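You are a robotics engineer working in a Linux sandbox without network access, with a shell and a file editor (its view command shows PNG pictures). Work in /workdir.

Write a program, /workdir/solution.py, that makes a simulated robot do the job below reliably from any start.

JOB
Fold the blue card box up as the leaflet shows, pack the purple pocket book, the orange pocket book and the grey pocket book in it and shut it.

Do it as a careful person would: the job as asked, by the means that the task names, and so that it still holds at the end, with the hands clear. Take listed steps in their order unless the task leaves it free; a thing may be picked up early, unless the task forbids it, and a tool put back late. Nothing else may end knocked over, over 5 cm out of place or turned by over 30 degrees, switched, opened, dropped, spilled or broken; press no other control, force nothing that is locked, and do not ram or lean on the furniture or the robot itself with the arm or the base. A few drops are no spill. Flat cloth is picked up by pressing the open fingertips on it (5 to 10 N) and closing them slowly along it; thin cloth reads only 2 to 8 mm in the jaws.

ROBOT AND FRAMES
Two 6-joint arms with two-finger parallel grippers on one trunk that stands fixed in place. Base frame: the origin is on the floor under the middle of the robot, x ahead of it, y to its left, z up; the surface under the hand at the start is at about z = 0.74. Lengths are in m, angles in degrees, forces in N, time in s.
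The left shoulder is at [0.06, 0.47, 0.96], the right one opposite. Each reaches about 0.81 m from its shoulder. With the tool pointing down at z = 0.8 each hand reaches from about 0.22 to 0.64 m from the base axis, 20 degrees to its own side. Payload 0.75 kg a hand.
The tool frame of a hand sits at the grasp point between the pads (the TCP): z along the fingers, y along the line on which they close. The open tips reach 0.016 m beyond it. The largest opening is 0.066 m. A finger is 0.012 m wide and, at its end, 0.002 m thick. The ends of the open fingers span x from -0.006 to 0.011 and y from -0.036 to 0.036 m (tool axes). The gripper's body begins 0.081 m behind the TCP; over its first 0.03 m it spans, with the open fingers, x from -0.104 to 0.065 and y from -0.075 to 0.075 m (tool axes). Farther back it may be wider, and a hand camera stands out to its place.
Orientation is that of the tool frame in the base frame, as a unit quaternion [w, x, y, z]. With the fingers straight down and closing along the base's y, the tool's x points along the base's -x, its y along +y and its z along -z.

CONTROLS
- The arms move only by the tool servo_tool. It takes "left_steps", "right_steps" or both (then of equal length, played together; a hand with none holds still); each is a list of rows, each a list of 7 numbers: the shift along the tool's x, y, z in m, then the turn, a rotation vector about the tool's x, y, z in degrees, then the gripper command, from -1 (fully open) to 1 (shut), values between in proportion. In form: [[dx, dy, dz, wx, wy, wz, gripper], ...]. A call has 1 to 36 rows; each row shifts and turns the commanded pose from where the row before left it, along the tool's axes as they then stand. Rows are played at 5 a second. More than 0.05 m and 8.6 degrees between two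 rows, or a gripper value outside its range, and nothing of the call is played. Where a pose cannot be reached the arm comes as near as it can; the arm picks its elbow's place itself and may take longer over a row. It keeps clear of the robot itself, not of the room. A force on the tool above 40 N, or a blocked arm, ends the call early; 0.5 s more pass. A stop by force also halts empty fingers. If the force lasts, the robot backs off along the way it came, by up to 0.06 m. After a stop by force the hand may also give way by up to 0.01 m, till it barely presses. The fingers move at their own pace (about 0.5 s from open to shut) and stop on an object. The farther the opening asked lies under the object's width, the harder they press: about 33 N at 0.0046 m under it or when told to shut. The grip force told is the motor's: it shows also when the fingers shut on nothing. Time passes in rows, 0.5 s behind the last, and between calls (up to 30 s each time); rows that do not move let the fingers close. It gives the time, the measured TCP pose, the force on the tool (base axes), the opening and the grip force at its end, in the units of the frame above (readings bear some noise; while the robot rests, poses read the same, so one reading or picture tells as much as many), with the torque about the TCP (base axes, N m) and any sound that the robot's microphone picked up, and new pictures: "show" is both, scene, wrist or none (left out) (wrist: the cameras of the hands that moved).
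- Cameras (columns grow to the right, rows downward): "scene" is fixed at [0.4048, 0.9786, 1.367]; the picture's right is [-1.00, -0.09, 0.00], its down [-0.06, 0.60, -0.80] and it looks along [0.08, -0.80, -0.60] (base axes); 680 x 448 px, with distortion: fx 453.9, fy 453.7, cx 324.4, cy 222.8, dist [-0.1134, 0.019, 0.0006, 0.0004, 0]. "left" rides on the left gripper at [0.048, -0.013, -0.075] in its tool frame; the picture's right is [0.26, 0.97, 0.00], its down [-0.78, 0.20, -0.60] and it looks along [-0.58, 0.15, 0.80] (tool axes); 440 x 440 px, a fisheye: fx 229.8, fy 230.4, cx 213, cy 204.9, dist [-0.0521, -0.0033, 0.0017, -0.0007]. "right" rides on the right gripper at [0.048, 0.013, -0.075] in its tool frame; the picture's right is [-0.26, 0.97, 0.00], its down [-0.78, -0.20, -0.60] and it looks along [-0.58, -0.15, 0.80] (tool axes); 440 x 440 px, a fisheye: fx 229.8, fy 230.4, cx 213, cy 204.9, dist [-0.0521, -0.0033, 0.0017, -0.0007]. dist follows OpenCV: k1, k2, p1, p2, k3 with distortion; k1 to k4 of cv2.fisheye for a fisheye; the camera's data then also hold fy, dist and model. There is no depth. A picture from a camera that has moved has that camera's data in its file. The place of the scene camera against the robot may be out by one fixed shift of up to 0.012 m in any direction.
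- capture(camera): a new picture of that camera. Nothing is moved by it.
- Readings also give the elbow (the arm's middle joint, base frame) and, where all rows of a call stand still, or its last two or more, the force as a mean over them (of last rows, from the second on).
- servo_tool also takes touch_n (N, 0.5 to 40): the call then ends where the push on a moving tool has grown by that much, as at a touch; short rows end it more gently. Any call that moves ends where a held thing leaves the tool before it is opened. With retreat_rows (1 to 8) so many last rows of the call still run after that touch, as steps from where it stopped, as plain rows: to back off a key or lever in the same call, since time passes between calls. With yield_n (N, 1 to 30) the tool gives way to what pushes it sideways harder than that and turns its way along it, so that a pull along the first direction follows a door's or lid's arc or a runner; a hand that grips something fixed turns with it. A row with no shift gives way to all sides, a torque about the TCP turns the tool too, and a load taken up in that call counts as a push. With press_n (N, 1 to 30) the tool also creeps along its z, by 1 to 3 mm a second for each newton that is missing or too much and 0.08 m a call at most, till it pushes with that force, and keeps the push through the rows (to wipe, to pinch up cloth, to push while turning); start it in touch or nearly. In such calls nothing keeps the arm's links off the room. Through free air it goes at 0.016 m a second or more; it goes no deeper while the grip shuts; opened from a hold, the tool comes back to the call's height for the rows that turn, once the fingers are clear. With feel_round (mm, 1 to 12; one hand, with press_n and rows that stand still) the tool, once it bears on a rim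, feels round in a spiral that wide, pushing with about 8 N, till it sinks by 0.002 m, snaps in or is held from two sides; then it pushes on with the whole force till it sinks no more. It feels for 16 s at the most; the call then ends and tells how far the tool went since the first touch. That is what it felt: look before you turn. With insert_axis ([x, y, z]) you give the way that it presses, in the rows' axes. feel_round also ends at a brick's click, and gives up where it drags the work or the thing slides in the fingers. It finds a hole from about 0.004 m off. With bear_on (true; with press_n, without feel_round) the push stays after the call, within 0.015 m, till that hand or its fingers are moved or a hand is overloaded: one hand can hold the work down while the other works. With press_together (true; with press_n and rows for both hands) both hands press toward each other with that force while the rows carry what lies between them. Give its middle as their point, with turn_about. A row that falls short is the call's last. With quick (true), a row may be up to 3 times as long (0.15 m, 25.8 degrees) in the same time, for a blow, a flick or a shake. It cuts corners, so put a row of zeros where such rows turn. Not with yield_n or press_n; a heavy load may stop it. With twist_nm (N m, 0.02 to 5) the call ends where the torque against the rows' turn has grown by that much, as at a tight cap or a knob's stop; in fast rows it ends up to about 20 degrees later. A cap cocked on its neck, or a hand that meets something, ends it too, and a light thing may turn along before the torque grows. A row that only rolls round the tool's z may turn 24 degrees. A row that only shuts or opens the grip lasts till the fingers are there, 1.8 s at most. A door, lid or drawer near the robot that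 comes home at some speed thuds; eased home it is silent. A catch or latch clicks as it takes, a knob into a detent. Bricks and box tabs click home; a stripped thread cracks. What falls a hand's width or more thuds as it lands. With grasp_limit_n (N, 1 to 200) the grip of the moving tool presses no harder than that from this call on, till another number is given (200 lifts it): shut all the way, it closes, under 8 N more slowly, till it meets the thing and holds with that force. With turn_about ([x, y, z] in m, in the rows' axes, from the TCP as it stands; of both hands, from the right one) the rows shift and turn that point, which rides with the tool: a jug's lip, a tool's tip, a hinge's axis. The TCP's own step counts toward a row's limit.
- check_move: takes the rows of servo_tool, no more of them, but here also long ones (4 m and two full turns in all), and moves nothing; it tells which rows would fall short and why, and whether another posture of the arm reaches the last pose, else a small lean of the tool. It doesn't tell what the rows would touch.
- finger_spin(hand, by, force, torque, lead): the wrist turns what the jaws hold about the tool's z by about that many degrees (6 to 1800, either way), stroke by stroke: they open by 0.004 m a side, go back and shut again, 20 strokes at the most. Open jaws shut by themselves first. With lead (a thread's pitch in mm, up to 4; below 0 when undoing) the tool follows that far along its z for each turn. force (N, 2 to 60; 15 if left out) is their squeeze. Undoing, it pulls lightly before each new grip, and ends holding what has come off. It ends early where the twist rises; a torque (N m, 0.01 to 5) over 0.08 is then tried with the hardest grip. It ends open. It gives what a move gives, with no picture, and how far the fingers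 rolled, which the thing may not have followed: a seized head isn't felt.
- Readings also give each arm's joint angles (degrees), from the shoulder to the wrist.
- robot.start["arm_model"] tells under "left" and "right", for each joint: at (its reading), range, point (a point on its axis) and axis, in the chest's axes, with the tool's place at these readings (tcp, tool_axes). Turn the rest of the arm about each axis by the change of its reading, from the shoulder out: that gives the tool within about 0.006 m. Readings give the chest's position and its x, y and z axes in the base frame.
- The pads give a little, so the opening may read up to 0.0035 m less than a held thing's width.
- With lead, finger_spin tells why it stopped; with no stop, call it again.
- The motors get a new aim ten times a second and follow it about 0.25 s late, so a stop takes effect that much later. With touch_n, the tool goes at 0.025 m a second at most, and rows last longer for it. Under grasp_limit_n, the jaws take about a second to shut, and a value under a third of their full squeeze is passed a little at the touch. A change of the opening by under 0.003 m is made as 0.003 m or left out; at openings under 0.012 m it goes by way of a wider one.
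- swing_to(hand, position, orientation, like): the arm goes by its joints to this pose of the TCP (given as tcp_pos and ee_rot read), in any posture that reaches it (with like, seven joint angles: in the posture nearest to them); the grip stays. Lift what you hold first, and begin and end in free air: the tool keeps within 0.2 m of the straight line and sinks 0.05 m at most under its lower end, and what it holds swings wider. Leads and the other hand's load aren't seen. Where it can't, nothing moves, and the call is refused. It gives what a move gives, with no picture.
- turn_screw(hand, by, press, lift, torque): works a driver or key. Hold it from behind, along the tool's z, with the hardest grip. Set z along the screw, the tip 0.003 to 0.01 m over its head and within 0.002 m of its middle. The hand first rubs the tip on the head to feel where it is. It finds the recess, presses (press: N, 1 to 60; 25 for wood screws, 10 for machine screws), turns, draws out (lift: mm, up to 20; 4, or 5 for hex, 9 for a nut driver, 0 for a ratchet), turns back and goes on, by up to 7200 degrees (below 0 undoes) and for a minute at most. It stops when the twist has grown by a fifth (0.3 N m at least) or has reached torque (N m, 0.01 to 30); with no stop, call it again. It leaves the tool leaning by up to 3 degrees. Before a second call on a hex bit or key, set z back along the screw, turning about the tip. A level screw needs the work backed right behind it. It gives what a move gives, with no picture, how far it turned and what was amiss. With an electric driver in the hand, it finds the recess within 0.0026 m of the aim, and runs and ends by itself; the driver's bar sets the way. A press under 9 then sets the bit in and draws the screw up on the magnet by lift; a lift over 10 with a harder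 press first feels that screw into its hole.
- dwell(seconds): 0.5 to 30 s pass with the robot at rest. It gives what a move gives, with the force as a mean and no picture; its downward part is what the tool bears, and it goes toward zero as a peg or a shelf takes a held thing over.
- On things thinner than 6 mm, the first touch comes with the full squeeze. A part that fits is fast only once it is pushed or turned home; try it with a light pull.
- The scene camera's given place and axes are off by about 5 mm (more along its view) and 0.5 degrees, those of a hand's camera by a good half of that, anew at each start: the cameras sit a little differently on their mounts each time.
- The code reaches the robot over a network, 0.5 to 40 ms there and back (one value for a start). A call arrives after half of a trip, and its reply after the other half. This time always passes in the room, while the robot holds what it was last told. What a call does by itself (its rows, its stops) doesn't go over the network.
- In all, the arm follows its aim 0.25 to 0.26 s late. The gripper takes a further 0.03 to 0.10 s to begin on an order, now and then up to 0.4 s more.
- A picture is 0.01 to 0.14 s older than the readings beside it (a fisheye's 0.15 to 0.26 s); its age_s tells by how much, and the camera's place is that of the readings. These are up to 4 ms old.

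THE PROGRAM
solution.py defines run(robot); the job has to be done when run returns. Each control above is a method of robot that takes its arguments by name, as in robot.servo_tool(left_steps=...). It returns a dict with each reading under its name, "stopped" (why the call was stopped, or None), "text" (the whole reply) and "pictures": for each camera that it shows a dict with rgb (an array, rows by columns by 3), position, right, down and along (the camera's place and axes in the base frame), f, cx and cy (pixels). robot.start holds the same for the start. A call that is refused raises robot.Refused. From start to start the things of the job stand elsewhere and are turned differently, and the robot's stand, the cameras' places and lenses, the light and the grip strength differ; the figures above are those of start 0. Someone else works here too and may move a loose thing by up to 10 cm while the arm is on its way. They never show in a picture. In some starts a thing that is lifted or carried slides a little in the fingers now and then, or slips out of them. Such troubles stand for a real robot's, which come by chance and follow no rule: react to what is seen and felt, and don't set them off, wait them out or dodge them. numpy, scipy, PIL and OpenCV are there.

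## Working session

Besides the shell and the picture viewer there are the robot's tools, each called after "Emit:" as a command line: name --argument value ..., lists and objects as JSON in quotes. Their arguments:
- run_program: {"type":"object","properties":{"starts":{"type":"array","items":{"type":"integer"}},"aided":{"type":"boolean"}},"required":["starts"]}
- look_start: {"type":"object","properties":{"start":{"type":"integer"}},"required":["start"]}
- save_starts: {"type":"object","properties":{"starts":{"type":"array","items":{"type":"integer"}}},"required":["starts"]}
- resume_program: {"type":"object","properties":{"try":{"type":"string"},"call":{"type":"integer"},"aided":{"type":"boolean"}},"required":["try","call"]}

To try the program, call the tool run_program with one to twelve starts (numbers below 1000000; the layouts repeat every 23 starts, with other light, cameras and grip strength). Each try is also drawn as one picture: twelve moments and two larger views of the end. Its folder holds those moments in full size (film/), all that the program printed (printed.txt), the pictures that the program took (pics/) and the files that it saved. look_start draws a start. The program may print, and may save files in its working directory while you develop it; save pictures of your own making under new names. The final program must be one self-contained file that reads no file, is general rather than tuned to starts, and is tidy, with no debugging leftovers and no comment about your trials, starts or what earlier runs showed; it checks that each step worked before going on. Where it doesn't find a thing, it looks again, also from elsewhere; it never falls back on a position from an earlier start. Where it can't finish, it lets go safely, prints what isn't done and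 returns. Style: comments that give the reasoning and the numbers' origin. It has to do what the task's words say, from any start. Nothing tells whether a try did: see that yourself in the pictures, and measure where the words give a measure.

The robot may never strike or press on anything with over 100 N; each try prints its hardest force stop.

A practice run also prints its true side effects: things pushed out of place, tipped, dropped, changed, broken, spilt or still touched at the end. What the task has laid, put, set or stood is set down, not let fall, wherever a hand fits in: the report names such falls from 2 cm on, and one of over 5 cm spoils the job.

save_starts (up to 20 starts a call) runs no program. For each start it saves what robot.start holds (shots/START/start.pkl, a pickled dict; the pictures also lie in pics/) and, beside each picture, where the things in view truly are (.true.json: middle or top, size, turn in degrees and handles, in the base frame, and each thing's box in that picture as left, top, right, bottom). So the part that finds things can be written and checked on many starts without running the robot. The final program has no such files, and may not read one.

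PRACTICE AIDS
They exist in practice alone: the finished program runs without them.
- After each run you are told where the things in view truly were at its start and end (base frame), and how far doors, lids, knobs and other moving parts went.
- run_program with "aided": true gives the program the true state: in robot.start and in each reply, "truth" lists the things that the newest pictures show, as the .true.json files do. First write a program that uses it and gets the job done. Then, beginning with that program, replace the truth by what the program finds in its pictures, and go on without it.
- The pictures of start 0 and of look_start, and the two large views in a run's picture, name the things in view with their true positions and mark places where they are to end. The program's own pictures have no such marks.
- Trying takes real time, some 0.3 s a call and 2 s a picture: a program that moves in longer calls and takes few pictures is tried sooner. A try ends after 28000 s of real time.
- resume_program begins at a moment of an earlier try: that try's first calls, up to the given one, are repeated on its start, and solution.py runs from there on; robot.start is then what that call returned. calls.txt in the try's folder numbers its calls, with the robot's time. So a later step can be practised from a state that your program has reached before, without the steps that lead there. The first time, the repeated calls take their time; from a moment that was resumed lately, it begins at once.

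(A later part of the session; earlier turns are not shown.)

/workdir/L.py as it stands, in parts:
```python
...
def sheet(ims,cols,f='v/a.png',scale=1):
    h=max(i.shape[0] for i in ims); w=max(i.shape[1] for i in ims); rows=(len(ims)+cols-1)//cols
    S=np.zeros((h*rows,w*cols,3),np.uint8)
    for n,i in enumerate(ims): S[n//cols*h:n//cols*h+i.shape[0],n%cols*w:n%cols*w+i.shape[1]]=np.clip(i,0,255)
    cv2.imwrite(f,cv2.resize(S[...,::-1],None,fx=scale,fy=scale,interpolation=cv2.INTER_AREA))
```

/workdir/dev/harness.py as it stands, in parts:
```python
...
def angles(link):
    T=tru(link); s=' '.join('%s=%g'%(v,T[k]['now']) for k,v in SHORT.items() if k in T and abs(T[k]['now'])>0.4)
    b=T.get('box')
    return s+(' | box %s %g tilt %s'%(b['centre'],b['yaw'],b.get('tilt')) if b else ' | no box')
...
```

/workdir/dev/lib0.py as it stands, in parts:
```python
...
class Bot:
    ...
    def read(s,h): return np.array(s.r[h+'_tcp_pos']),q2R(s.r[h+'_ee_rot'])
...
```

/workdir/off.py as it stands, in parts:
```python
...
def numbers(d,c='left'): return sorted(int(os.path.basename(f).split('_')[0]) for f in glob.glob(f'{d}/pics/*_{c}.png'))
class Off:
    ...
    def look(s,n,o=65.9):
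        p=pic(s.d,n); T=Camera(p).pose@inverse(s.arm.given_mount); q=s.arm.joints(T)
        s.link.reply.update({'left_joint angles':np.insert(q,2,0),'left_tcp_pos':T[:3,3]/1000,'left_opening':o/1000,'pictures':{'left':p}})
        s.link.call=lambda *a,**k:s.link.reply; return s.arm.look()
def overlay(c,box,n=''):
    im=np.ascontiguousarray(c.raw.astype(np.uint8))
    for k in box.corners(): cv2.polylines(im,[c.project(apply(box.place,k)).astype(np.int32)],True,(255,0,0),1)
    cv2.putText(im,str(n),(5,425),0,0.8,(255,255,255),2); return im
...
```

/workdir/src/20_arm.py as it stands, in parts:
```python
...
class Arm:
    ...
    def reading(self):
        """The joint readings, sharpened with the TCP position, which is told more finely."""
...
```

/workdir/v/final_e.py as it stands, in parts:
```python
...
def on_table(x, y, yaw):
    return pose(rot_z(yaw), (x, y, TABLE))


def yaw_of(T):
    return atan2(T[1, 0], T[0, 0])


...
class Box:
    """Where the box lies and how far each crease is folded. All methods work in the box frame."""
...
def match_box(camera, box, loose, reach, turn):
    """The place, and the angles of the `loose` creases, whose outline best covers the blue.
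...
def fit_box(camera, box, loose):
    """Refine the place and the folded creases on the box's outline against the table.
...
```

```bash
cd /workdir && cat src/10_base.py src/20_arm.py
```

```text
"""Fold a flat card blank into a box, pack three pocket books in it and shut its lid.

The steps follow the leaflet: raise the two sides, turn their four ears in, roll the front wall over
the ears until its tabs click into the base, lay the books in, fold the lid's wings and flap, and
tuck the lid in.

The arms' readings are off by several degrees, so each arm first calibrates itself and its camera on
the outline of the flat blank. From then on a model of the box (its place and the angle of each
crease) is fitted to a new picture after every move, and a move is repeated until the picture, the
jaws' opening or a click shows that it worked. Card springs back, so each crease is bent well beyond
its angle and held there. The left hand does the folding; the right one holds the box still and
passes on books that lie out of the left one's reach.

Lengths are in mm, angles in degrees and forces in N throughout; only the robot's calls use metres.
"""
import copy
import re
from collections import deque
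from contextlib import suppress
from itertools import islice, product

import cv2
import numpy as np
from scipy.ndimage import map_coordinates
from scipy.spatial.distance import cdist
from scipy.spatial.transform import Rotation

TABLE = 740.0    # the height of its top, from the robot's description
X, Y, Z = np.eye(3)


class Failed(Exception):
    """A step that did not work and cannot be repaired."""


class Stopped(Failed):
    """A move that the robot cut short."""


def vec(*values):
    return np.array(values, float)


def unit(v):
    return np.asarray(v, float) / np.linalg.norm(v)


def sin(a):
    return np.sin(np.radians(a))


def cos(a):
    return np.cos(np.radians(a))


def asin(ratio):
    return np.degrees(np.arcsin(np.clip(ratio, -1, 1)))


def acos(ratio):
    return 90 - asin(ratio)


def atan2(y, x):
    return np.degrees(np.arctan2(y, x))


def wrap(a):
    return (a + 180.0) % 360.0 - 180.0


def rot_x(a):
    c, s = cos(a), sin(a)
    return np.array([[1, 0, 0], [0, c, -s], [0, s, c]])


def rot_y(a):
    c, s = cos(a), sin(a)
    return np.array([[c, 0, s], [0, 1, 0], [-s, 0, c]])


def rot_z(a):
    c, s = cos(a), sin(a)
    return np.array([[c, -s, 0], [s, c, 0], [0, 0, 1]])


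def rot(turn):
    return cv2.Rodrigues(np.radians(np.asarray(turn, float)))[0]


def turn_of(R):
    return np.degrees(Rotation.from_matrix(R).as_rotvec())


def pose(R=np.eye(3), p=(0, 0, 0)):
    T = np.eye(4)
    T[:3, :3], T[:3, 3] = R, p
    return T


def up(height):
    return pose(p=Z * height)


def inverse(T):
    return pose(T[:3, :3].T, -T[:3, :3].T @ T[:3, 3])


def apply(T, points):
    return np.asarray(points, float) @ T[:3, :3].T + T[:3, 3]


def about(point, R):
    """The turn R about a point."""
    return pose(R, point - R @ point)


def on_table(x, y, yaw):
    return pose(rot_z(yaw), (x, y, TABLE))


def yaw_of(T):
    return atan2(T[1, 0], T[0, 0])


def blend(A, B, u):
    """The pose at the share u of the way from A to B."""
    turn = turn_of(A[:3, :3].T @ B[:3, :3])
    return pose(A[:3, :3] @ rot(turn * u), A[:3, 3] + (B[:3, 3] - A[:3, 3]) * u)


def apart(A, B):
    """Distance and angle between two poses."""
    return np.linalg.norm(A[:3, 3] - B[:3, 3]), np.linalg.norm(turn_of(A[:3, :3].T @ B[:3, :3]))


def axes(z, y):
    """Orientation with the given z axis and, as nearly as may be, the given y axis."""
    z = unit(z)
    y = unit(np.asarray(y, float) - z * (z @ y))
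    return np.column_stack([np.cross(y, z), y, z])


def gauss_newton(residuals, x, rounds=5, robust=3.0):
    """Least squares on whitened residuals; those beyond `robust` sigma count less and less."""
    x = np.array(x, float)
    for n in range(rounds):
        e = residuals(x)
        J = np.column_stack([(residuals(x + d) - e) / 1e-3 for d in 1e-3 * np.eye(len(x))])
        w = 1 / (1 + (e / robust) ** 2) if n > 1 else np.ones(len(e))
        x -= np.linalg.solve(J.T @ (J * w[:, None]), J.T @ (w * e))
    return x


# ------------------------------------------------------------------------------------------ arms

# Link lengths and joint ranges as robot.start["arm_model"] gives them. The upper arm is cranked.
UPPER_ARM, CRANK, FOREARM, HAND = 305.85, 11.227, 300.0, 199.7
JOINT_MIN = vec(-175, -104, 2, -175, -105, -175)
JOINT_MAX = vec(175, 70, 178, 175, 126, 175)
STRETCHED = 604.2    # from shoulder to wrist with the elbow bent by 20 degrees
UPRIGHT_REACH = 600.0    # how far from the shoulder an upright hand then gets, just over the table
WIDE, NARROW = 66.0, 12.5    # the largest opening, and the least to which the jaws go directly
# The middle of a fingertip's end in the tool frame, and the corner of it that the camera sees,
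# which lies 1.8 mm outside the gripping face.
TIP = vec(2.3, 0, 16.5)
TIP_CORNER = vec(7.4, 1.8, 17.0)
# Friction makes each joint rest some way behind its command, at the shoulder the more so under load.
# The joints also sag under the arm's weight and give way to a push at the fingertips. These figures
# (degrees, and degrees per N m) are the measured differences between commands and readings.
PLAY = vec(0.12, 0.05, 0.38, 0.2, 0.26, 0.2)
PLAY_PER_LOAD = vec(0, 0.09, 0, 0, 0, 0)
SAG_PER_LOAD = vec(0, 0.1, 0.1, 0.3, 0.3, 0)
GIVE = vec(0.5, 0.22, 0.25, 0.6, 0.6, 0)

DOWN = axes(-Z, Y)


def tool_at(point, R, local=TIP):
    """The tool pose with orientation R that puts a point of the tool at a given place."""
    return pose(R, np.asarray(point, float) - R @ local)


def finger(side, opening, margin=0):
    """Points round a finger, in the tool frame. It grows wider and thicker towards the hand."""
    return np.array([(TIP[0] + x * (7 + 22 * u + margin), side * (opening / 2 + y), TIP[2] + margin - 97 * u)
                     for u in np.linspace(0, 1, 5) for x in (-1, 1) for y in (-margin, 3 + 39 * u + margin)])


def filled(grid):
    return grid.reshape(len(grid), -1).T


# The gripper's body with its camera, the rail on which the fingers run, and the wrist, from the
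# robot's description: first their corners, then points all through them.
BODY = np.array([(x, y, z) for x in (-104, 65) for y in (-30, 30) for z in (-70, -111)]
                + [(x, y, -95) for x in (-12, 12) for y in (-77, 77)]
                + [(x, y, -230) for x in (-40, 40) for y in (-40, 40)])
HAND_POINTS = np.vstack([finger(-1, WIDE), finger(1, WIDE), BODY])
HAND_SOLID = np.vstack([finger(-1, 0), finger(1, 0),
                        filled(np.mgrid[-104:66:13, -24:25:12, -111:-69:13.6]),
                        filled(np.mgrid[-12:13:12, -77:78:11, -111:-94:16]),
                        filled(np.mgrid[-40:41:20, -40:41:20, -270:-110:20])])
# The robot's own stand reaches this far forward and this high.
STAND_FRONT, STAND_TOP = 180.0, 845.0


def hands_apart(A, B):
    """The room between two hands."""
    return cdist(apply(A, HAND_SOLID), apply(B, HAND_SOLID)).min()


class Arm:
    """One arm: its kinematics, the errors of its readings, and moves that allow for friction."""

    def __init__(self, link, name):
        self.link, self.name = link, name
        self.sign = 1 if name == "right" else -1
        self.shoulder = vec(60, -470 * self.sign, 960)
        self.offsets = np.zeros(6)      # true joint angles minus their readings
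        self.bias = np.zeros((2, 6))    # lag not yet in the model, moving down and moving up
        self.opening = link.reply[name + "_opening"] * 1000
        self.take_stock()
        picture = link.robot.start["pictures"][name]
        self.given_mount = inverse(self.forward(self.reading())) @ Camera(picture).pose
        self.mount = self.given_mount

    def take_stock(self):
        """Reckon the robot's command, on which all rows build. At the start and after a stop, it is
        the pose from which the arm has just settled."""
        self.aim = self.reading()                  # the joint readings that the last row was to bring
        self.heading = vec(0, 0.4, 0.4, 0, 0, 0)   # the way each joint last moved
        self.checks = 0                            # how often this reckoning has been checked since
        self.command = self.aim - self.lag(self.aim)
        self.sent = self.forward(self.command)

    def chain(self, q):
        """The tool's pose, the elbow, the wrist and the six joint axes."""
        turret = rot_z(self.sign * q[0])
        elbow = self.shoulder + UPPER_ARM * (turret @ rot_y(q[1] + CRANK))[:, 2]
        forearm = turret @ rot_y(q[1] + q[2])
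        wrist = elbow + FOREARM * forearm[:, 2]
        rolled = forearm @ rot_z(self.sign * q[3])
        R = rolled @ rot_y(q[4]) @ rot_z(self.sign * q[5])
        joint_axes = np.array([self.sign * Z, turret[:, 1], turret[:, 1],
                               self.sign * forearm[:, 2], rolled[:, 1], self.sign * R[:, 2]])
        return pose(R, wrist + HAND * R[:, 2]), elbow, wrist, joint_axes

    def forward(self, q):
        return self.chain(q)[0]

    def joints(self, T, near=None):
        """Joint angles for a tool pose, elbow up; None if it is too far away."""
        w = T[:3, 3] - HAND * T[:3, 2] - self.shoulder
        d = np.linalg.norm(w)
        if not 20 < d < UPPER_ARM + FOREARM - 0.1:
            return None
        yaw, slope = atan2(w[1], w[0]), atan2(np.hypot(w[0], w[1]), w[2])
        upper = slope - acos((UPPER_ARM**2 + d * d - FOREARM**2) / (2 * UPPER_ARM * d))
        fore = slope + acos((FOREARM**2 + d * d - UPPER_ARM**2) / (2 * FOREARM * d))
        M = (rot_z(yaw) @ rot_y(fore)).T @ T[:3, :3]
        pitch = acos(M[2, 2])
        roll, spin = self.sign * atan2(M[1, 2], M[0, 2]), self.sign * atan2(M[2, 1], -M[2, 0])
        first = [self.sign * yaw, upper - CRANK, fore - upper + CRANK]
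        options = [vec(*first, roll, pitch, spin), vec(*first, roll + 180, -pitch, spin + 180)]
        if near is None:
            return options[0]
        return min((near + wrap(q - near) for q in options), key=lambda q: np.abs(q - near).sum())

    def radius(self, point):
        """How far a point is from the shoulder, seen from above."""
        return np.hypot(*(point[:2] - self.shoulder[:2]))

    def ease(self, poses):
        """The room, in degrees or mm, that is left at the tightest pose of a path; below 0 it fails."""
        room, q = np.inf, None
        for T in poses:
            q = self.joints(T, q)
            if q is None:
                return -100.0
            hand = apply(T, HAND_POINTS)
            stand = np.maximum(hand[:, 0] - STAND_FRONT, hand[:, 2] - STAND_TOP).min()
            # By check_move, the hand meets its own arm's foot only this near it and with the elbow folded this far.
            foot = max(np.hypot(*(hand - self.shoulder).T[:2]).min() - 113, 148 - q[2])
            # The joints' ranges apply to their readings. The elbow and the wrist also keep away from
            # their stretched, singular postures.
            read = q - self.offsets
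            room = min(room, stand, foot, *(read - JOINT_MIN), *(JOINT_MAX - read), q[2] - 20, q[4] - 12)
            if room < 0:
                break
        return room

    def reading(self):
        """The joint readings, sharpened with the TCP position, which is told more finely."""
        reply = self.link.reply
        q = np.delete(np.array(reply[self.name + "_joint angles"], float), 2)
        T, elbow, wrist, joint_axes = self.chain(q)
        pivots = np.array([self.shoulder, self.shoulder, elbow, wrist, wrist, wrist])
        J = np.radians(np.cross(joint_axes, T[:3, 3] - pivots)).T
        miss = np.array(reply[self.name + "_tcp_pos"]) * 1000 - T[:3, 3]
        return q + np.linalg.solve(J.T @ J + 4 * np.eye(6), J.T @ miss)

    def pose(self):
        """Where the tool truly is."""
        return self.forward(self.reading() + self.offsets)

    def gap(self):
        return self.link.reply[self.name + "_opening"] * 1000

    def holds_book(self):
        """Only a book keeps jaws that were told to shut this far apart."""
        return self.opening == 0 and self.gap() > 45

    def holds_card(self):
        """Between the soft pads, one layer of the 3 mm card reads about 2 mm."""
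        return 1 < self.gap() < 4

    def lag(self, q, push=(0, 0, 0)):
        """Reading minus command for joints that have come to rest while the fingertips push with a force."""
        T, elbow, wrist, joint_axes = self.chain(q)
        pivots = np.array([self.shoulder, self.shoulder, elbow, wrist, wrist, wrist])
        contact = (joint_axes * np.cross(apply(T, TIP) - pivots, -vec(*push) / 1000)).sum(1)
        load = np.zeros(6)
        # Upper arm, forearm and hand: rough masses in kg, their centres, the joints that bear them.
        for mass, centre, n in ((0.8, 0.3 * self.shoulder + 0.7 * elbow, 2),
                                (0.75, 0.45 * elbow + 0.55 * wrist, 3),
                                (0.9, wrist + T[:3, :3] @ vec(-20, 0, 80), 6)):
            load[:n] += (joint_axes * np.cross(centre - pivots, -0.00981 * mass * Z)).sum(1)[:n]
        bias = self.bias[0] * (1 - self.heading) / 2 + self.bias[1] * (1 + self.heading) / 2
        friction = self.heading * (PLAY + PLAY_PER_LOAD * np.abs(load + contact))
        return SAG_PER_LOAD * load + GIVE * contact - friction + bias

    def commands(self, stops, speed, turn_speed, push):
        """Joint and grip commands that take the true tool through (pose, opening) stops.

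        Speeds are per row."""
        here, steps = self.forward(self.aim + self.offsets), []
        for goal, opening in stops:
            self.opening = self.opening if opening is None else opening
            distance, angle = apart(here, goal)
            count = int(max(1, np.ceil(distance / speed - 0.01), np.ceil(angle / turn_speed - 0.01)))
            for n in range(1, count + 1):
                q = self.joints(self.drawn_in(blend(here, goal, n / count)), self.aim + self.offsets)
                if q is None:
                    raise Failed("a pose is out of the %s arm's reach" % self.name)
                change = q - self.offsets - self.aim
                # A joint that has next to nothing to do stays put, held by its friction.
                moves = np.abs(change) > 0.05
                self.heading = np.where(moves, np.sign(change), self.heading)
                self.aim = self.aim + change * moves
                steps.append((self.aim - self.lag(self.aim, push), self.grip()))
            here = goal
        return steps

    def grip(self):
        return float(np.clip(1 - 2 * self.opening / WIDE, -1, 1))

    def rows_to(self, command, grip):
        """The robot rounds each row to 0.1 mm and 0.01 degrees; unless that is tracked, the command drifts."""
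        self.command, goal, rows = command, self.forward(command), []
        distance, angle = apart(self.sent, goal)
        # A row may go 50 mm and 8.6 degrees at most.
        for parts in np.arange(max(1, np.ceil(distance / 49), np.ceil(angle / 8.5)), 0, -1):
            step = inverse(self.sent) @ blend(self.sent, goal, 1 / parts)
            shift, turn = step[:3, 3].round(1), turn_of(step[:3, :3]).round(2)
            self.sent = self.sent @ pose(rot(turn), shift)
            rows.append([float(v) for v in (*shift / 1000, *turn, grip)])
        return rows

    def follow(self, stops, speed=30.0, turn_speed=6.0, rest=0, push=(0, 0, 0), **options):
        """Play a path through (pose, opening) stops while the fingertips push with a force."""
        holding, steps = self.holds_book(), self.commands(stops, speed, turn_speed, push)
        steps += steps[-1:] * rest
        while steps:
            rows, done = [], []
            for count, step in enumerate(steps):
                # A call takes 36 rows, and a step may need up to three.
                if len(rows) > 33:
                    break
                rows += self.rows_to(*step)
                done += [count + 1] * (len(rows) - len(done))
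            reply = self.link.call("servo_tool", **{self.name + "_steps": rows}, **options)
            stopped = reply["stopped"]
            if not stopped and "out of reach" in reply["text"]:
                self.take_stock()
                raise Stopped("the %s arm fell short of a pose" % self.name)
            if stopped:
                planned = self.aim, self.heading
                self.take_stock()
                if "left the tool" not in stopped or holding:
                    raise Stopped("the %s arm was %s" % (self.name, stopped))
                # Card that slides off a finger also ends a call, which does no harm: the path goes on from that row.
                self.aim, self.heading = planned
                row = re.search(r"row (\d+)", stopped)
                done = done[:int(row.group(1))] if row else done
            steps = steps[done[-1]:]

    def learn_lag(self):
        """After moves through free air, the mean error belongs to the reckoned command and the rest to the lag."""
        q = self.reading()
        self.checks += 1
        self.command = self.command + (q - self.command - self.lag(q)) / self.checks
        self.sent = self.forward(self.command)
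        left = np.clip(q - self.command - self.lag(q), -0.5, 0.5)
        for j, way in enumerate(self.heading):
            if way:
                self.bias[int(way > 0), j] += 0.6 * left[j]
                self.bias[int(way < 0), j] += 0.15 * left[j]
        self.aim = q

    def move(self, goal, opening=None, within=None, **options):
        """Go straight to a pose; with `within`, correct until the fingertips are that near."""
        # The last stretch is slow, or the joints overshoot and stick anywhere within their play.
        here = self.forward(self.aim + self.offsets)
        distance, angle = apart(here, goal)
        share = 1 / max(distance / 3, angle / 0.7, 1)
        ease = [(blend(here, goal, 1 - n * share), opening) for n in (4, 1) if n * share < 1]
        self.follow(ease + [(goal, opening)], **options)
        self.learn_lag()
        for _ in range(4 if within else 0):
            if np.linalg.norm(apply(self.pose(), TIP) - apply(goal, TIP)) < within:
                break
            self.follow([(goal, None)])
            self.learn_lag()

    def here(self):
        """The pose that the last move was to bring."""
        return self.forward(self.aim + self.offsets)

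    def drawn_in(self, T):
        """A pose that is too far out, shifted towards the shoulder until the arm reaches it."""
        wrist = T[:3, 3] - HAND * T[:3, 2] - self.shoulder
        excess = np.hypot(*wrist[:2]) - np.sqrt(STRETCHED ** 2 - wrist[2] ** 2)
        return pose(p=-max(0, excess) * unit(wrist * (1, 1, 0))) @ T

    def raised(self, T, height):
        """A pose lifted until its fingertips are this far over the table."""
        return self.drawn_in(up(max(0, TABLE + height - apply(T, TIP)[2])) @ T)

    def rise(self, height, opening=None):
        if opening or apply(self.here(), TIP)[2] < TABLE + height - 1:
            self.follow([(self.raised(self.here(), min(h, height)), opening) for h in np.arange(60, height + 60, 60)])

    def travel(self, goal, opening=None):
        """Swing to a pose joint by joint, the fingertips never below the lower end of the way."""
        here = self.here()
        start, end = self.aim + self.offsets, self.joints(goal)
        if end is None:
            raise Failed("a pose is out of the %s arm's reach" % self.name)
        floor = min(apply(here, TIP)[2], apply(goal, TIP)[2]) - TABLE
        stops = [here]
        for u in np.linspace(0, 1, 141):
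            T = self.raised(self.forward(start + (end - start) * u), floor)
            distance, angle = apart(stops[-1], T)
            if distance > 35 or angle > 5.5:
                stops.append(T)
        self.follow([(T, opening) for T in stops[1:] + [goal]], speed=48, turn_speed=8.4)

    def view_pose(self, target, distance, across):
        """The most upright pose that puts a point in the picture's clear part, beyond the fingers.

        The jaws lie along `across`; None if there is no such pose."""
        tangent = unit(np.cross(target - self.shoulder, Z))
        for lean in range(0, 51, 10):
            options = [tool_at(target, rot(tangent * lean) @ axes(-Z, way * np.asarray(across)), vec(8, 0, distance))
                       for way in (1, -1)]
            options = [T for T in options if self.ease([T]) > 5]
            if options:
                return min(options, key=lambda T: np.abs(self.joints(T) - self.aim).max())
        return None

    def go(self, goal, height, opening=None):
        """Rise to a height over the table, unless the goal is near, and swing to above the goal."""
        here = self.here()
        if apart(here, goal)[1] > 12 or np.linalg.norm((apply(here, TIP) - apply(goal, TIP))[:2]) > 12:
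            self.rise(height)
            self.travel(self.raised(goal, height), opening)

    def park(self):
        """High in front of its own shoulder the arm is out of the other's way."""
        self.go(tool_at((280, self.shoulder[1], TABLE + 280), DOWN), 200)

    def look(self):
        """A picture from the hand's camera, placed where the calibration puts it."""
        # The picture is up to 0.26 s old, so the arm first comes fully to rest.
        reply = self.link.call("servo_tool", show="wrist", **{self.name + "_steps": [[0.0] * 6 + [self.grip()]]})
        camera = Camera(reply["pictures"][self.name])
        camera.joints = self.reading()
        camera.opening = reply[self.name + "_opening"] * 1000
        camera.pose = self.pose() @ self.mount
        # In strong light the fingers look brown, so they are blacked out.
        camera.rgb = camera.raw.copy()
        for side in (-1, 1):
            pixels = camera.project(finger(side, camera.opening, 3), self.mount)
            cv2.fillConvexPoly(camera.rgb, cv2.convexHull(pixels.astype(np.int32)), (0, 0, 0))
        return camera


class Link:
    """The robot's calls, keeping the latest readings and counting the clicks that are heard."""

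    def __init__(self, robot):
        self.robot, self.reply, self.clicks = robot, robot.start, 0

    def call(self, control, **arguments):
        reply = getattr(self.robot, control)(**arguments)
        self.reply = {**self.reply, **reply}
        self.clicks += sum(sounds.count("click") for sounds in re.findall("heard:.*", reply["text"]))
        return reply
```

```bash
cd /workdir && cat src/60_bench.py src/35_box.py dev/harness.py dev/hooks.py dev/f2.py mk.py
```

```text
# --------------------------------------------------------------------------------------- looking

# Pictures aimed at these places overlap, and cover all of the table that the arms reach.
SCAN_PLACES = np.array([(350, -130), (580, -130), (580, -380), (350, -380),
                        (350, 20), (550, 100), (580, 370), (350, 300)])
# Angles of the back wall, lid and flap: shut, ajar, and three ways in which the lid springs open.
LID_STATES = ((88, 92, 86), (86, 78, 90), (50, 50, 45), (32, 40, 55), (30, 0, 55))


class Bench:
    """Both arms and all that is known of the scene."""

    def __init__(self, robot):
        self.link = Link(robot)
        self.left, self.right = Arm(self.link, "left"), Arm(self.link, "right")
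        self.box = Box(None)  # flat, at a place that is yet to be found
        self.table = None
        self.books = {}       # books on the table, in the base frame
        self.aboard = {}      # books on the box, in the box frame
        self.locked = False   # whether the front wall's tabs are home

    def use(self, arm):
        """Clear the other arm out of this one's way."""
        # Where both hands are at the box, the left one is on top and has to leave first.
        if arm is self.right or apart(self.left.here(), self.right.here())[0] < 300:
            self.left.park()
        if arm is self.left:
            self.right.park()
        return arm

    def nearer_arm(self, y):
        return self.right if y < 0 else self.left

    @staticmethod
    def survey(arm, place):
        """Look at the flat blank from several postures, and calibrate the arm on its known outline."""
        middle = apply(place, (0, 25, 0))
        heading = rot_z(atan2(*(middle - arm.shoulder)[1::-1]))
        views, tips = [], []
        # The tool's lean sideways and towards the shoulder, its spin and its distance.
        for side, lean, spin, distance in ((0, 0, 0, 200), (0, -30, 0, 190), (35, 0, -60, 160), (0, 15, -85, 130),
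                                           (-35, 0, 0, 160), (-20, -15, 85, 150), (0, 15, 60, 130), (0, 0, 0, 100)):
            # A blank that is out of reach is looked at from farther back and more aslant.
            for far in np.linspace(0, 1, 21):
                R = heading @ rot((side * (1 - 0.7 * far), lean - (55 + lean) * far, 0)) @ rot_z(spin) @ DOWN
                T = tool_at(middle, R, vec(-10 + 50 * far, 0, distance + 280 * far))
                if arm.ease([T]) > 4:
                    arm.travel(T, 50)
                    camera = arm.look()
                    _, rough = match_blank(camera, place[:2, 3], vec(110, 110), yaw_of(place) + np.arange(-12, 13, 2))
                    seen, information, agreeing = fit_blank(camera, rough)
                    # A fifth of the outline's 600 points is enough to fix the camera's pose.
                    if agreeing > 120:
                        views.append((camera, seen, information))
                        tips += find_tips(camera, arm.mount)
                    break
        if len(views) < 4:
            return None, []
        place, misfit = calibrate(arm, views, tips, place)
        say(arm.name, len(views), len(tips), round(misfit, 1), arm.offsets, arm.mount[:3, 3])
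        # Views that disagree mean that the blank was moved in between.
        return place if misfit < 4 else None, [camera for camera, _, _ in views]

    def find_blank(self, by_hand):
        """Seek the blank with the scene camera or the hands' cameras, and calibrate both arms on it.

        Returns the close pictures, or None if it was not there or moved meanwhile."""
        if by_hand:
            overviews = [camera for camera, _ in self.scan((0, 0))]
        else:
            self.use(self.left).park()
            overviews = [Camera(self.link.call("capture", camera="scene")["pictures"]["scene"])]
        matches = [match_blank(camera, vec(430, 50), vec(250, 550), np.arange(0, 360, 4)) for camera in overviews]
        _, place = max(matches, key=lambda match: match[0])
        arms, places, cameras = (self.left, self.right), [], []
        for arm in arms:
            place, views = self.survey(self.use(arm), place)
            if place is None:
                return None
            places.append(place)
            cameras += [(arm, camera) for camera in views]
        # No view shows how an arm is turned about its shoulder; but both arms have seen the same blank.
        levers = [np.radians(np.cross(Z, T[:3, 3] - arm.shoulder))[:2] for arm, T in zip(arms, places)]
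        turns = np.linalg.solve(np.column_stack([levers[0], -levers[1]]), (places[1] - places[0])[:2, 3])
        say("turns", turns, yaw_of(places[0]) + turns[0] - yaw_of(places[1]) - turns[1])
        # The shoulders' readings are good to about a degree; much more means that the blank was moved.
        if np.abs(turns).max() > 3:
            return None
        for arm, turn in zip(arms, turns):
            arm.offsets[0] += arm.sign * turn
        self.box = Box(about(self.left.shoulder, rot_z(turns[0])) @ places[0])
        return [camera.placed(arm.forward(camera.joints + arm.offsets) @ arm.mount) for arm, camera in cameras]

    def find_things(self):
        """Find the blank and the books, and map the table."""
        cameras = self.find_blank(by_hand=False) or self.find_blank(by_hand=True) or self.find_blank(by_hand=False)
        if not cameras:
            raise Failed("the flat blank is not to be seen")
        cameras += self.find_books(PACKING_ORDER)
        self.table = Table(cameras, self.box.place, self.books.values())

    def view_from(self, arm, T, height):
        """Take a hand's camera to a pose by way of a height. If the arm is stopped, the picture is taken there."""
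        with suppress(Stopped):
            self.use(arm).go(T, height, WIDE)
            arm.follow([(T, WIDE)])
        return arm.look()

    def scan(self, shift):
        """Pictures of all the table that is in reach, each with the place at which it was aimed."""
        views = []
        for x, y in SCAN_PLACES + shift:
            arm = self.nearer_arm(y)
            T = arm.view_pose(vec(x, y, TABLE), 300, Y)
            if T is not None:
                views.append((self.view_from(arm, T, max(200, self.headroom())), on_table(x, y, 0)))
        return views

    def find_books(self, colours):
        """Scan the table, if need be anew from elsewhere, and look closely at the likeliest places of each book."""
        cameras, missing = [], list(colours)
        for shift in ((0, 0), (60, 90), (-60, -90)):
            views = self.scan(shift)
            cameras += [camera for camera, _ in views]
            for colour in missing[:]:
                guesses = [find_book(camera, colour, place, (170, 280)) for camera, place in views]
                guesses.sort(key=lambda guess: -guess[1])
                sightings = (self.inspect(self.nearer_arm(book[1, 3]), colour, book) for book, _ in guesses[:4])
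                book = next((book for book in sightings if book is not None), None)
                if book is not None:
                    self.note(colour, book)
                    missing.remove(colour)
            if not missing:
                return cameras
        raise Failed("the %s book is nowhere to be seen" % missing[0])

    def inspect(self, arm, colour, book):
        """Look down on a place; the book's pose if it lies thereabouts.

        If it is not just there, a wider view proposes another place, which a close one has to confirm."""
        for close in (True, False, True):
            T = arm.view_pose(book[:3, 3], max(170 if close else 270, self.headroom() + 45), book[:3, 0])
            if T is not None:
                found, score = find_book(self.view_from(arm, T, self.headroom()), colour, book, 30 if close else 130)
                self.check_book(colour, found, score)
                if not close:
                    book = found
                elif score > BOOK_SEEN:
                    return found
        return None

    def note(self, colour, book):
        """Remember where a book lies: on the table, or on the box and so moving with it."""
        self.books.pop(colour, None)
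        self.aboard.pop(colour, None)
        book = on_table(*book[:2, 3], yaw_of(book))
        local = inverse(self.box.place) @ book
        if abs(local[0, 3]) < 105 and -60 < local[1, 3] < 230:
            self.aboard[colour] = up(CARD) @ local
        else:
            self.books[colour] = book

    def whereabouts(self, colour):
        return self.box.place @ self.aboard[colour] if colour in self.aboard else self.books[colour]

    def headroom(self):
        """A height over the table at which the fingertips clear the box."""
        return max(100, np.vstack(self.box.corners())[:, 2].max() + 30)

    def see(self, loose=None, focus=(0, 30, 0)):
        """Look at the box and update its place, and the angles of the creases for which `loose` lists some to try."""
        arm, loose, guesses = self.left, loose or {}, [{}]
        if self.box.angles["back wall"] > 0:
            # Once raised, the lid may be shut, ajar or sprung open to any degree, and it keeps creeping.
            loose = {"back wall": np.arange(8, 91, 4), "lid": np.arange(0, 97, 4), "lid flap": np.arange(22, 100, 8)}
            guesses += [dict(zip(loose, state)) for state in LID_STATES]
        # From beyond the flap the camera has to be higher, or the front wall would be out of the picture.
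        distance = self.headroom() + max(110, 0.6 * focus[1])
        for attempt in range(3):
            across = arm.here()[:3, 1] if attempt == 0 else self.box.place[:3, 2 - attempt]
            T = arm.view_pose(apply(self.box.place, focus), distance + 40 * attempt, across)
            if T is None:
                continue
            camera = self.view_from(arm, T, self.headroom())
            # The wider search is for a box that was pushed aside.
            for reach, turn in ((30, 4), (150, 90)):
                matches = [match_box(camera, self.box.folded(guess), loose, reach, turn) for guess in guesses]
                box, agreement = max(matches, key=lambda match: match[1])
                if agreement <= 0.85:
                    self.check_box(box, agreement, 0)
                # Blurred and cut edges leave up to a tenth of the blue unexplained even in a true match.
                if agreement > 0.85:
                    box, agreeing = fit_box(camera, box, loose)
                    self.check_box(box, agreement, agreeing)
                    if agreeing > 50:
                        self.box = box
                        return camera
        raise Failed("the box does not look as it should")

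    def approach(self, T, opening, arm=None):
        """Come down from above to a pose in the box frame."""
        arm, T = arm or self.left, self.box.place @ T
        arm.go(T, self.headroom(), opening)
        arm.move(T, opening, speed=20, within=1.0)

    def play(self, stops, push=(0, 0, 0), arm=None, **options):
        """Arm.follow for poses and a push in the box frame."""
        place = self.box.place
        (arm or self.left).follow([(place @ T, opening) for T, opening in stops], push=place[:3, :3] @ push, **options)

    def fingertips(self, side=0):
        """Where the left hand's fingertips are in the box frame: their middle, or the one on a side."""
        return apply(inverse(self.box.place) @ self.left.pose(), TIP + Y * side * self.left.gap() / 2)

    def let_go(self, arm):
        """Open a little, so as not to spread the card round the fingers, draw them out and rise."""
        here = arm.here()
        if apply(here, TIP)[2] < TABLE + self.headroom() - 5:
            arm.follow([(here, np.clip(arm.gap() + 12, 20, WIDE) if arm.gap() > 0.8 else None)], rest=1)
            arm.follow([(arm.raised(here @ up(-40), 0), None)], speed=20)
            arm.rise(self.headroom())

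    @staticmethod
    def put_down(arm):
        """If the jaws still hold a book, lower it until something bears it."""
        if arm.holds_book():
            here = arm.here()
            with suppress(Stopped):
                arm.follow([(up(TABLE + 5 - apply(here, TIP)[2]) @ here, None)], speed=4, touch_n=12)

    def get_clear(self):
        """Let go of everything and lift both hands."""
        for arm in (self.left, self.right):
            self.put_down(arm)
            # A hand that is caught on the card may be stopped again on its way out.
            for _ in range(3):
                with suppress(Stopped):
                    self.let_go(arm)
            arm.learn_lag()

    def attempt(self, step, *arguments):
        """Do a step; if the robot cuts it short, get clear and return None."""
        try:
            return step(*arguments)
        except Stopped as stop:
            say(stop)
            self.get_clear()
            return None

    def wait(self, seconds):
        self.link.call("dwell", seconds=seconds)


# ------------------------------------------------------------------------------- the box's model

def mirrored(half):
    return half + [(-x, y) for x, y in half[::-1]]


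# Each panel of the flat blank: the panel it hangs on, the way out from its crease, the crease's
# distance from the box's middle, and its outline. All were measured in hand camera pictures.
PANELS = {
    "base": (None, None, 0, mirrored([(106.5, -64), (106.5, 64)])),
    "front wall": ("base", -Y, 64, mirrored([(106.2, -112.1), (106.2, -64)])),
    "wall top": ("front wall", -Y, 112.1, mirrored([(104.2, -118.9), (106.2, -112.1)])),
    "inner wall": ("wall top", -Y, 118.9, mirrored([(101, -165.3), (104.2, -118.9)])),
    "back wall": ("base", Y, 64, mirrored([(106.2, 64), (106.2, 112.1)])),
    "lid": ("back wall", Y, 112.1, mirrored([(102.2, 112.1), (102.2, 230)])),
    "lid flap": ("lid", Y, 230, mirrored([(96.3, 230), (86.3, 269.1)])),
}
for hand, sign in (("left", -1), ("right", 1)):
    for part, parent, outward, crease, outline in (
            ("side", "base", sign * X, 106.5, [(106.5, -60.8), (154.8, -60.8), (154.8, 60.8), (106.5, 60.8)]),
            ("front ear", hand + " side", -Y, 60.8,
             [(109.8, -120.7), (143.5, -120.7), (153, -100), (153, -60.8), (109.8, -60.8)]),
            ("back ear", hand + " side", Y, 60.8,
             [(110, 60.8), (152.8, 60.8), (152.8, 95.3), (143.2, 116), (110, 116)]),
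            ("lid wing", "lid", sign * X, 102, [(102, 117.5), (115, 122.4), (126.7, 134.7), (137.2, 151.8),
                                                (142, 164.5), (142, 207.8), (102, 222.8)])):
        PANELS[hand + " " + part] = (parent, outward, crease, [(sign * x, y) for x, y in outline[::sign]])
SIDES = ("left side", "right side")
WALL_MIDDLE = -60.7    # y of the middle of the double front wall, once it is rolled


def depth(name):
    """From a panel's crease to its far edge."""
    _, outward, crease, outline = PANELS[name]
    return (np.array(outline) @ outward[:2]).max() - crease


class Box:
    """Where the box lies and how far each crease is folded. All methods work in the box frame."""

    def __init__(self, place, angles=None):
        self.place = place
        self.angles = {**dict.fromkeys(PANELS, 0.0), **(angles or {})}

    def folded(self, angles):
        """A copy with some creases at other angles."""
        return Box(self.place, {**self.angles, **angles})

    def frame(self, name):
        """Takes a panel's points from the flat blank to where they now are."""
        parent, outward, crease, _ = PANELS[name]
        if parent is None:
            return np.eye(4)
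        fold = rot(vec(outward[1], -outward[0], 0) * self.angles[name])
        return self.frame(parent) @ about(outward * crease + Z * CARD / 2, fold)

    def crease(self, name):
        """A frame on a crease: x out along the unfolded panel, z out of the card's inner face.

        On a wing it lies opposite the straight part of the wing's edge."""
        parent, outward, crease, _ = PANELS[name]
        R = np.column_stack([outward, np.cross(Z, outward), Z])
        return self.frame(parent) @ pose(R, outward * crease + Z * CARD / 2 + Y * 186 * name.endswith("wing"))

    def edge(self, name):
        """A point on a panel's far edge."""
        _, outward, crease, _ = PANELS[name]
        return apply(self.frame(name), outward * (crease + depth(name)) + Z * CARD / 2)

    def lid_angle(self):
        """0 with the lid flat on the table, 180 with the box shut."""
        return self.angles["back wall"] + self.angles["lid"]

    def corners(self):
        """For each panel, the corners of both its faces."""
        return [apply(self.frame(name), [(x, y, z) for z in (0, CARD) for x, y in panel[3]])
                for name, panel in PANELS.items()]

    def rim(self):
        """Points along all the panels' edges."""
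        return np.vstack([apply(self.frame(name), RIMS[name][0, ::4]) for name in PANELS] + self.corners())


# ---- dev harness
import pickle, traceback, base64, zlib, time
np.set_printoptions(precision=2,suppress=True,linewidth=170)
BENCH=[];LOG=[];OUT=[];STATES={}
def say(*a): OUT.append('#%d '%Link.n+' '.join(str(x) for x in a))
Link.n=0
_call=Link.call
def _logged(self,control,**kw):
    r=_call(self,control,**kw); Link.n+=1
    for l in r['text'].split('\n'):
        if re.search('sound|click|thud|heard|microph',l): say('SOUND',l[:120])
    LOG.append(dict(bench=BENCH[0].state() if BENCH else None,n=Link.n,control=control,kw=kw,r=r,arms={k:dict(off=a.offsets,mount=a.mount,cmd=a.command,all=pickle.loads(pickle.dumps({k:v for k,v in a.__dict__.items() if k!='link'}))) for k,a in getattr(self,'arms',{}).items()}))
    return r
Link.call=_logged
_ai=Arm.__init__
def _arm_init(self,link,name):
    _ai(self,link,name); link.__dict__.setdefault('arms',{})[name]=self
Arm.__init__=_arm_init
def tru(link):
    return {t['name'].replace('blue card box','').strip() or 'box':t for t in link.reply.get('truth',[])}
SHORT={'left side':'LS','right side':'RS','left front ear':'LFE','right front ear':'RFE','left back ear':'LBE','right back ear':'RBE','front wall':'FW','wall top':'WT','inner wall':'IW','back wall':'BW','lid':'LID','lid flap':'FL','left lid wing':'LW','right lid wing':'RW'}
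def angles(link):
    T=tru(link); s=' '.join('%s=%g'%(v,T[k]['now']) for k,v in SHORT.items() if k in T and abs(T[k]['now'])>0.4)
    b=T.get('box')
    return s+(' | box %s %g tilt %s'%(b['centre'],b['yaw'],b.get('tilt')) if b else ' | no box')
def checkpoint(name,link,**extra):
    STATES[name]=dict(n=Link.n,arms={k:{a:b for a,b in v.__dict__.items() if a!='link'} for k,v in link.arms.items()},extra=extra)
    STATES[name]=pickle.loads(pickle.dumps(STATES[name])); say('checkpoint',name)
def restore(robot):
    S=pickle.loads(zlib.decompress(base64.b64decode(RESUME))); link=Link(robot); Link.n=S['n']; link.arms={}
    for k,d in S['arms'].items():
        a=Arm.__new__(Arm); a.push=np.zeros(3); a.__dict__.update(d); a.link=link; link.arms[k]=a; a.__dict__.setdefault('sent',a.forward(a.command)); a.__dict__.setdefault('checks',20)
    return link,S['extra']
def run(robot):
    try: main(robot)
    except Exception: say(traceback.format_exc()); print('EXC')
    if BENCH and BENCH[0].table: pickle.dump(dict(BENCH[0].table.__dict__),open('table.pkl','wb'))
    pickle.dump(LOG,open('log.pkl','wb')); pickle.dump(STATES,open('states.pkl','wb')); open('out.txt','w').write('\n'.join(OUT)+'\n')
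def rep(arm,box,tag,show='none'):
    g=float(np.clip(1-2*arm.opening/WIDE,-1,1))
    if show!='none': arm.link.call('servo_tool',show=show,**{arm.name+'_steps':[[0.]*6+[g]]})
    r=arm.link.reply; T=inverse(box)@arm.pose(); o=r[arm.name+'_opening']*1000
    f=lambda v:np.round(v,1)
    say(tag,'tips',f(apply(T,TIP+(0,-o/2,0))),f(apply(T,TIP+(0,o/2,0))),'open %.1f'%o,r[arm.name+'_grasp_force'],'F',np.round(box[:3,:3].T@r.get(arm.name+'_mean force') if 'mean force' in r['text'] else box[:3,:3].T@r[arm.name+'_contact_force']),angles(arm.link))
def tbox(link,box,ref):
    t=tru(link)['box']; return on_table(*(box[:2,3]+np.array(t['centre'][:2])*1000-ref),yaw_of(box))

FLAT={}
def true_box(link,box):
    """dev: the box state from the truth"""
    T=tru(link); P=[];Q=[]
    for k in PANELS:
        if k in T: box.angles[k]=T[k]['now']
    box.place=np.eye(4)
    for k,t in T.items():
        if k in CENTRES: P.append(apply(box.frame(k if k!='box' else 'base'),CENTRES[k])[:2]); Q.append(np.array(t['centre'][:2])*1000)
    P=np.array(P);Q=np.array(Q);p=P-P.mean(0);q=Q-Q.mean(0)
    yaw=atan2((p[:,0]*q[:,1]-p[:,1]*q[:,0]).sum(),(p*q).sum())
    box.place=on_table(*(Q.mean(0)-rot_z(yaw)[:2,:2]@P.mean(0)),yaw)
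    return box
CENTRES={'front wall': (0.3, -88.6, 1.5), 'wall top': (0.1, -115.8, 1.5), 'inner wall': (-0.2, -143.0, 1.5), 'back wall': (-0.0, 87.6, 1.5), 'lid': (0.1, 171.2, 1.5), 'lid flap': (-0.2, 249.3, 1.5), 'left side': (-130.4, -0.2, 1.5), 'left front ear': (-130.7, -90.1, 1.5), 'left back ear': (-130.4, 87.4, 1.5), 'left lid wing': (-119.7, 174.1, 1.5), 'box': (0.0, 0.0, 1.5)}
for _k,_v in list(CENTRES.items()):
    if _k.startswith('left'): CENTRES['right'+_k[4:]]=(-_v[0],_v[1],_v[2])
def true_book(link,c):
    t=tru(link).get(c+' pocket book'); return None if t is None else pose(rot_z(t['yaw']),np.array(t['centre'])*1000-Z*8)
def _check_box(self,box,agreement,n):
    T=tru(self.link)
    if 'box' not in T: say('see %.2f %d'%(agreement,n),{SHORT[k]:round(v) for k,v in box.angles.items() if v}); return
    t=true_box(self.link,Box(np.eye(4),box.angles)); d=inverse(t.place)@box.place
    say('see %.2f %d'%(agreement,n),'err',np.round(d[:2,3],1),'%.1f'%yaw_of(d),' '.join('%s%+.0f'%(SHORT[k].lower(),box.angles[k]-t.angles[k]) for k in SHORT if abs(box.angles[k]-t.angles[k])>1.5),angles(self.link))
def _check_book(self,c,B,score):
    T=true_book(self.link,c)
    say(c,'%.2f'%score,B[:2,3].round(),*(() if T is None else ('err',(B-T)[:2,3].round(),round((yaw_of(B)-yaw_of(T)+90)%180-90))))
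def _rep(self,tag,C=np.eye(4),arm=None): rep(arm or self.left,self.box.place@C,tag)
def _mark(self,name):
    d={k:v for k,v in self.__dict__.items() if k not in ('link','left','right','box','table')}
    checkpoint(name,self.link,d=d,box=dict(self.box.__dict__),table=dict(self.table.__dict__))
def _state(self):
    return pickle.loads(pickle.dumps(dict(d={k:v for k,v in self.__dict__.items() if k not in ('link','left','right','box','table')},box=self.box and dict(self.box.__dict__))))
Bench.state=_state
Bench.check_box=_check_box; Bench.check_book=_check_book; Bench.rep=_rep; Bench.mark=_mark
def revive(robot,cls):
    link,ex=restore(robot); J=cls.__new__(cls); J.__dict__.update(ex['d']); J.link=link; J.left=link.arms['left']; J.right=link.arms['right']
    J.box=Box(**ex['box']); J.table=Table.__new__(Table); J.table.__dict__.update(ex['table'])
    if 0: J.table.firm=hull(np.vstack([J.table.firm[:,0]]+[apply(B,BOOK_CORNERS)[:,:2] for B in J.books.values()]))
    return J
def main(robot):
    J=revive(robot,Packer) if RESUME else Packer(robot); go=not RESUME; BENCH.append(J)
    for name,(_,f) in zip('found sides ears locked packed flap shut'.split(),STEPS):
        if go:
            f(J); J.mark(name)
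            if name==UNTIL: return
        go=go or name=={'front':'ears','rolled':'ears','left side':'found','right side':'found'}.get(FROM,FROM)
    J.get_clear(); J.left.park(); J.right.park()
import sys,glob,pickle,base64,zlib,os
# [UNTIL=x] mk.py experiment [run_dir checkpoint]
s=''.join(open(f).read() for f in sorted(glob.glob('src/*.py')))+open('dev/harness.py').read()+open('dev/hooks.py').read()
s+='UNTIL=%r\n'%os.environ.get('UNTIL')
if len(sys.argv)>2:
    d=glob.glob('runs/'+sys.argv[2]+'*')[0]
    if sys.argv[3].isdigit():
        e=[e for e in pickle.load(open(f'{d}/log.pkl','rb')) if e['n']==int(sys.argv[3])][0]
        S=dict(n=e['n'],arms={k:v['all'] for k,v in e['arms'].items()},extra=dict(**e['bench'],table=pickle.load(open(f'{d}/table.pkl','rb')))); sys.argv[3]=sys.argv[4]
    else: S=pickle.load(open(f'{d}/states.pkl','rb'))[sys.argv[3]]
    s+='FROM=%r\nRESUME=%r\n'%(sys.argv[3],base64.b64encode(zlib.compress(pickle.dumps(S)))); print('resume',d,'call',S['n'])
else: s+='RESUME=FROM=None\n'
open('solution.py','w').write(s+open(sys.argv[1]).read())
```

```bash
cd /workdir && sed -n 488,506p runs/108_start154/calls.txt; head -3 runs/108_start154/calls.txt; ls runs/108_start154/pics | grep png | sort -n | tr '\n' ' '; cat > o1.py <<'E'
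exec(open('off.py').read())
O=Off('runs/108_start154',on_table(428,298,-71))
box=Box(on_table(415,175,-107),{'left side':92,'right side':92,'left front ear':88,'left back ear':88,'right front ear':88,'right back ear':88,'wall top':85}); ims=[]
for n in [n for n in numbers(O.d) if 470<n<760]:
    c=O.look(n); loose={'front wall':np.arange(0,61,3),'wall top':np.arange(0,121,3)}
    b,a=match_box(c,box,loose,30,4)
    if a<0.85: b,a=match_box(c,box,loose,150,90)
    b2,k=fit_box(c,b,loose); box=b2
    print(n,round(a,2),k,box.place[:2,3],round(yaw_of(box.place),1),[(round(b.angles[k]),round(box.angles[k])) for k in loose],O.arm.reading().round())
    ims.append(overlay(c,box,n))
sheet(ims,4,scale=1)
E
python3 o1.py
```

```text
488 858.8 s servo_tool
489 859.9 s servo_tool
490 861.2 s servo_tool
491 862.0 s servo_tool
492 862.7 s servo_tool
493 867.7 s servo_tool
494 869.1 s servo_tool
495 869.8 s servo_tool
496 870.5 s servo_tool
497 871.8 s servo_tool
498 873.2 s servo_tool
499 878.7 s servo_tool
500 879.8 s servo_tool
501 881.1 s servo_tool
502 882.1 s servo_tool
503 883.6 s servo_tool
504 884.4 s servo_tool
505 885.1 s servo_tool
506 887.7 s servo_tool
1 3.6 s servo_tool
2 5.3 s servo_tool
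3 5.3 s capture
000_left.png 000_right.png 000_scene.png 004_scene.png 006_left.png 008_left.png 011_left.png 014_left.png 016_left.png 019_left.png 022_left.png 024_left.png 030_right.png 032_right.png 035_right.png 037_right.png 040_right.png 042_right.png 045_right.png 048_right.png 051_right.png 056_right.png 060_right.png 063_right.png 069_left.png 072_left.png 076_left.png 079_left.png 083_left.png 087_left.png 093_right.png 122_left.png 141_left.png 161_left.png 165_left.png 189_left.png 213_left.png 235_left.png 256_left.png 276_left.png 279_left.png 295_left.png 298_left.png 313_left.png 316_left.png 335_left.png 338_left.png 353_left.png 380_left.png 400_left.png 402_left.png 421_left.png 444_left.png 461_left.png 476_left.png 494_left.png 511_left.png 528_left.png 545_left.png 558_left.png 642_left.png 659_left.png 677_left.png 692_left.png 709_left.png 728_left.png 745_left.png 765_left.png 785_left.png 801_left.png 817_left.png 836_left.png 855_left.png 868_left.png 887_left.png 908_left.png 940_left.png 1020_left.png 1079_left.png 1094_left.png 1110_left.png 1126_left.png 1141_left.png 1158_left.png 1175_left.png 1190_left.png 1206_left.png 1226_left.png 1238_left.png 1255_left.png 1274_left.png 1291_left.png 1309_left.png 1324_left.png 1339_left.png 1355_left.png 1368_left.png 1384_left.png 7 14 0.7299089940431808 [ 0.01  0.12 -0.27 -4.11 -0.65 -2.73] [ 44.73 -12.16 -72.94] [435.12 308.4 ] -70.68066717340905
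476 0.78 11 [326.69 330.57] -65.9 [(0, 0), (84, 84)] [10. 16. 89.  4. 76. 14.]
494 0.99 200 [454.91 389.58] -87.6 [(39, 43), (93, 88)] [ 14.   7. 101.   4.  73. -71.]
511 0.99 200 [458.53 390.43] -87.5 [(42, 44), (87, 86)] [ 13.   8. 101.   4.  73. -72.]
528 0.99 199 [462.26 391.43] -87.6 [(42, 43), (87, 86)] [ 13.   9.  99.   4.  73. -72.]
545 0.99 195 [464.53 392.08] -87.3 [(42, 43), (87, 86)] [ 13.   9.  99.   4.  73. -72.]
558 0.88 30 [436.39 222.16] -91.0 [(60, 56), (105, 101)] [33. 26. 73.  4. 82. 23.]
642 0.92 206 [464.47 201.94] -104.4 [(51, 31), (72, 92)] [ 35.  20.  82.   4.  78. -63.]
659 0.99 154 [469.78 199.66] -104.8 [(36, 34), (99, 101)] [ 33.  22.  79.   4.  79. 112.]
677 0.99 147 [471.12 196.76] -105.0 [(33, 34), (96, 97)] [ 33.  23.  79.   4.  79. 111.]
692 0.99 165 [444.48 223.95] -103.7 [(27, 33), (99, 99)] [32. 27. 72.  4. 82. 19.]
709 0.99 144 [448.33 220.24] -103.7 [(36, 38), (96, 94)] [ 32.  17.  88.   4.  76. 111.]
728 0.99 158 [451.66 219.04] -103.9 [(36, 36), (93, 95)] [ 32.  17.  87.   4.  76. 111.]
745 0.99 145 [456.34 216.15] -104.1 [(33, 37), (93, 94)] [ 32.  18.  87.   4.  76. 111.]
```

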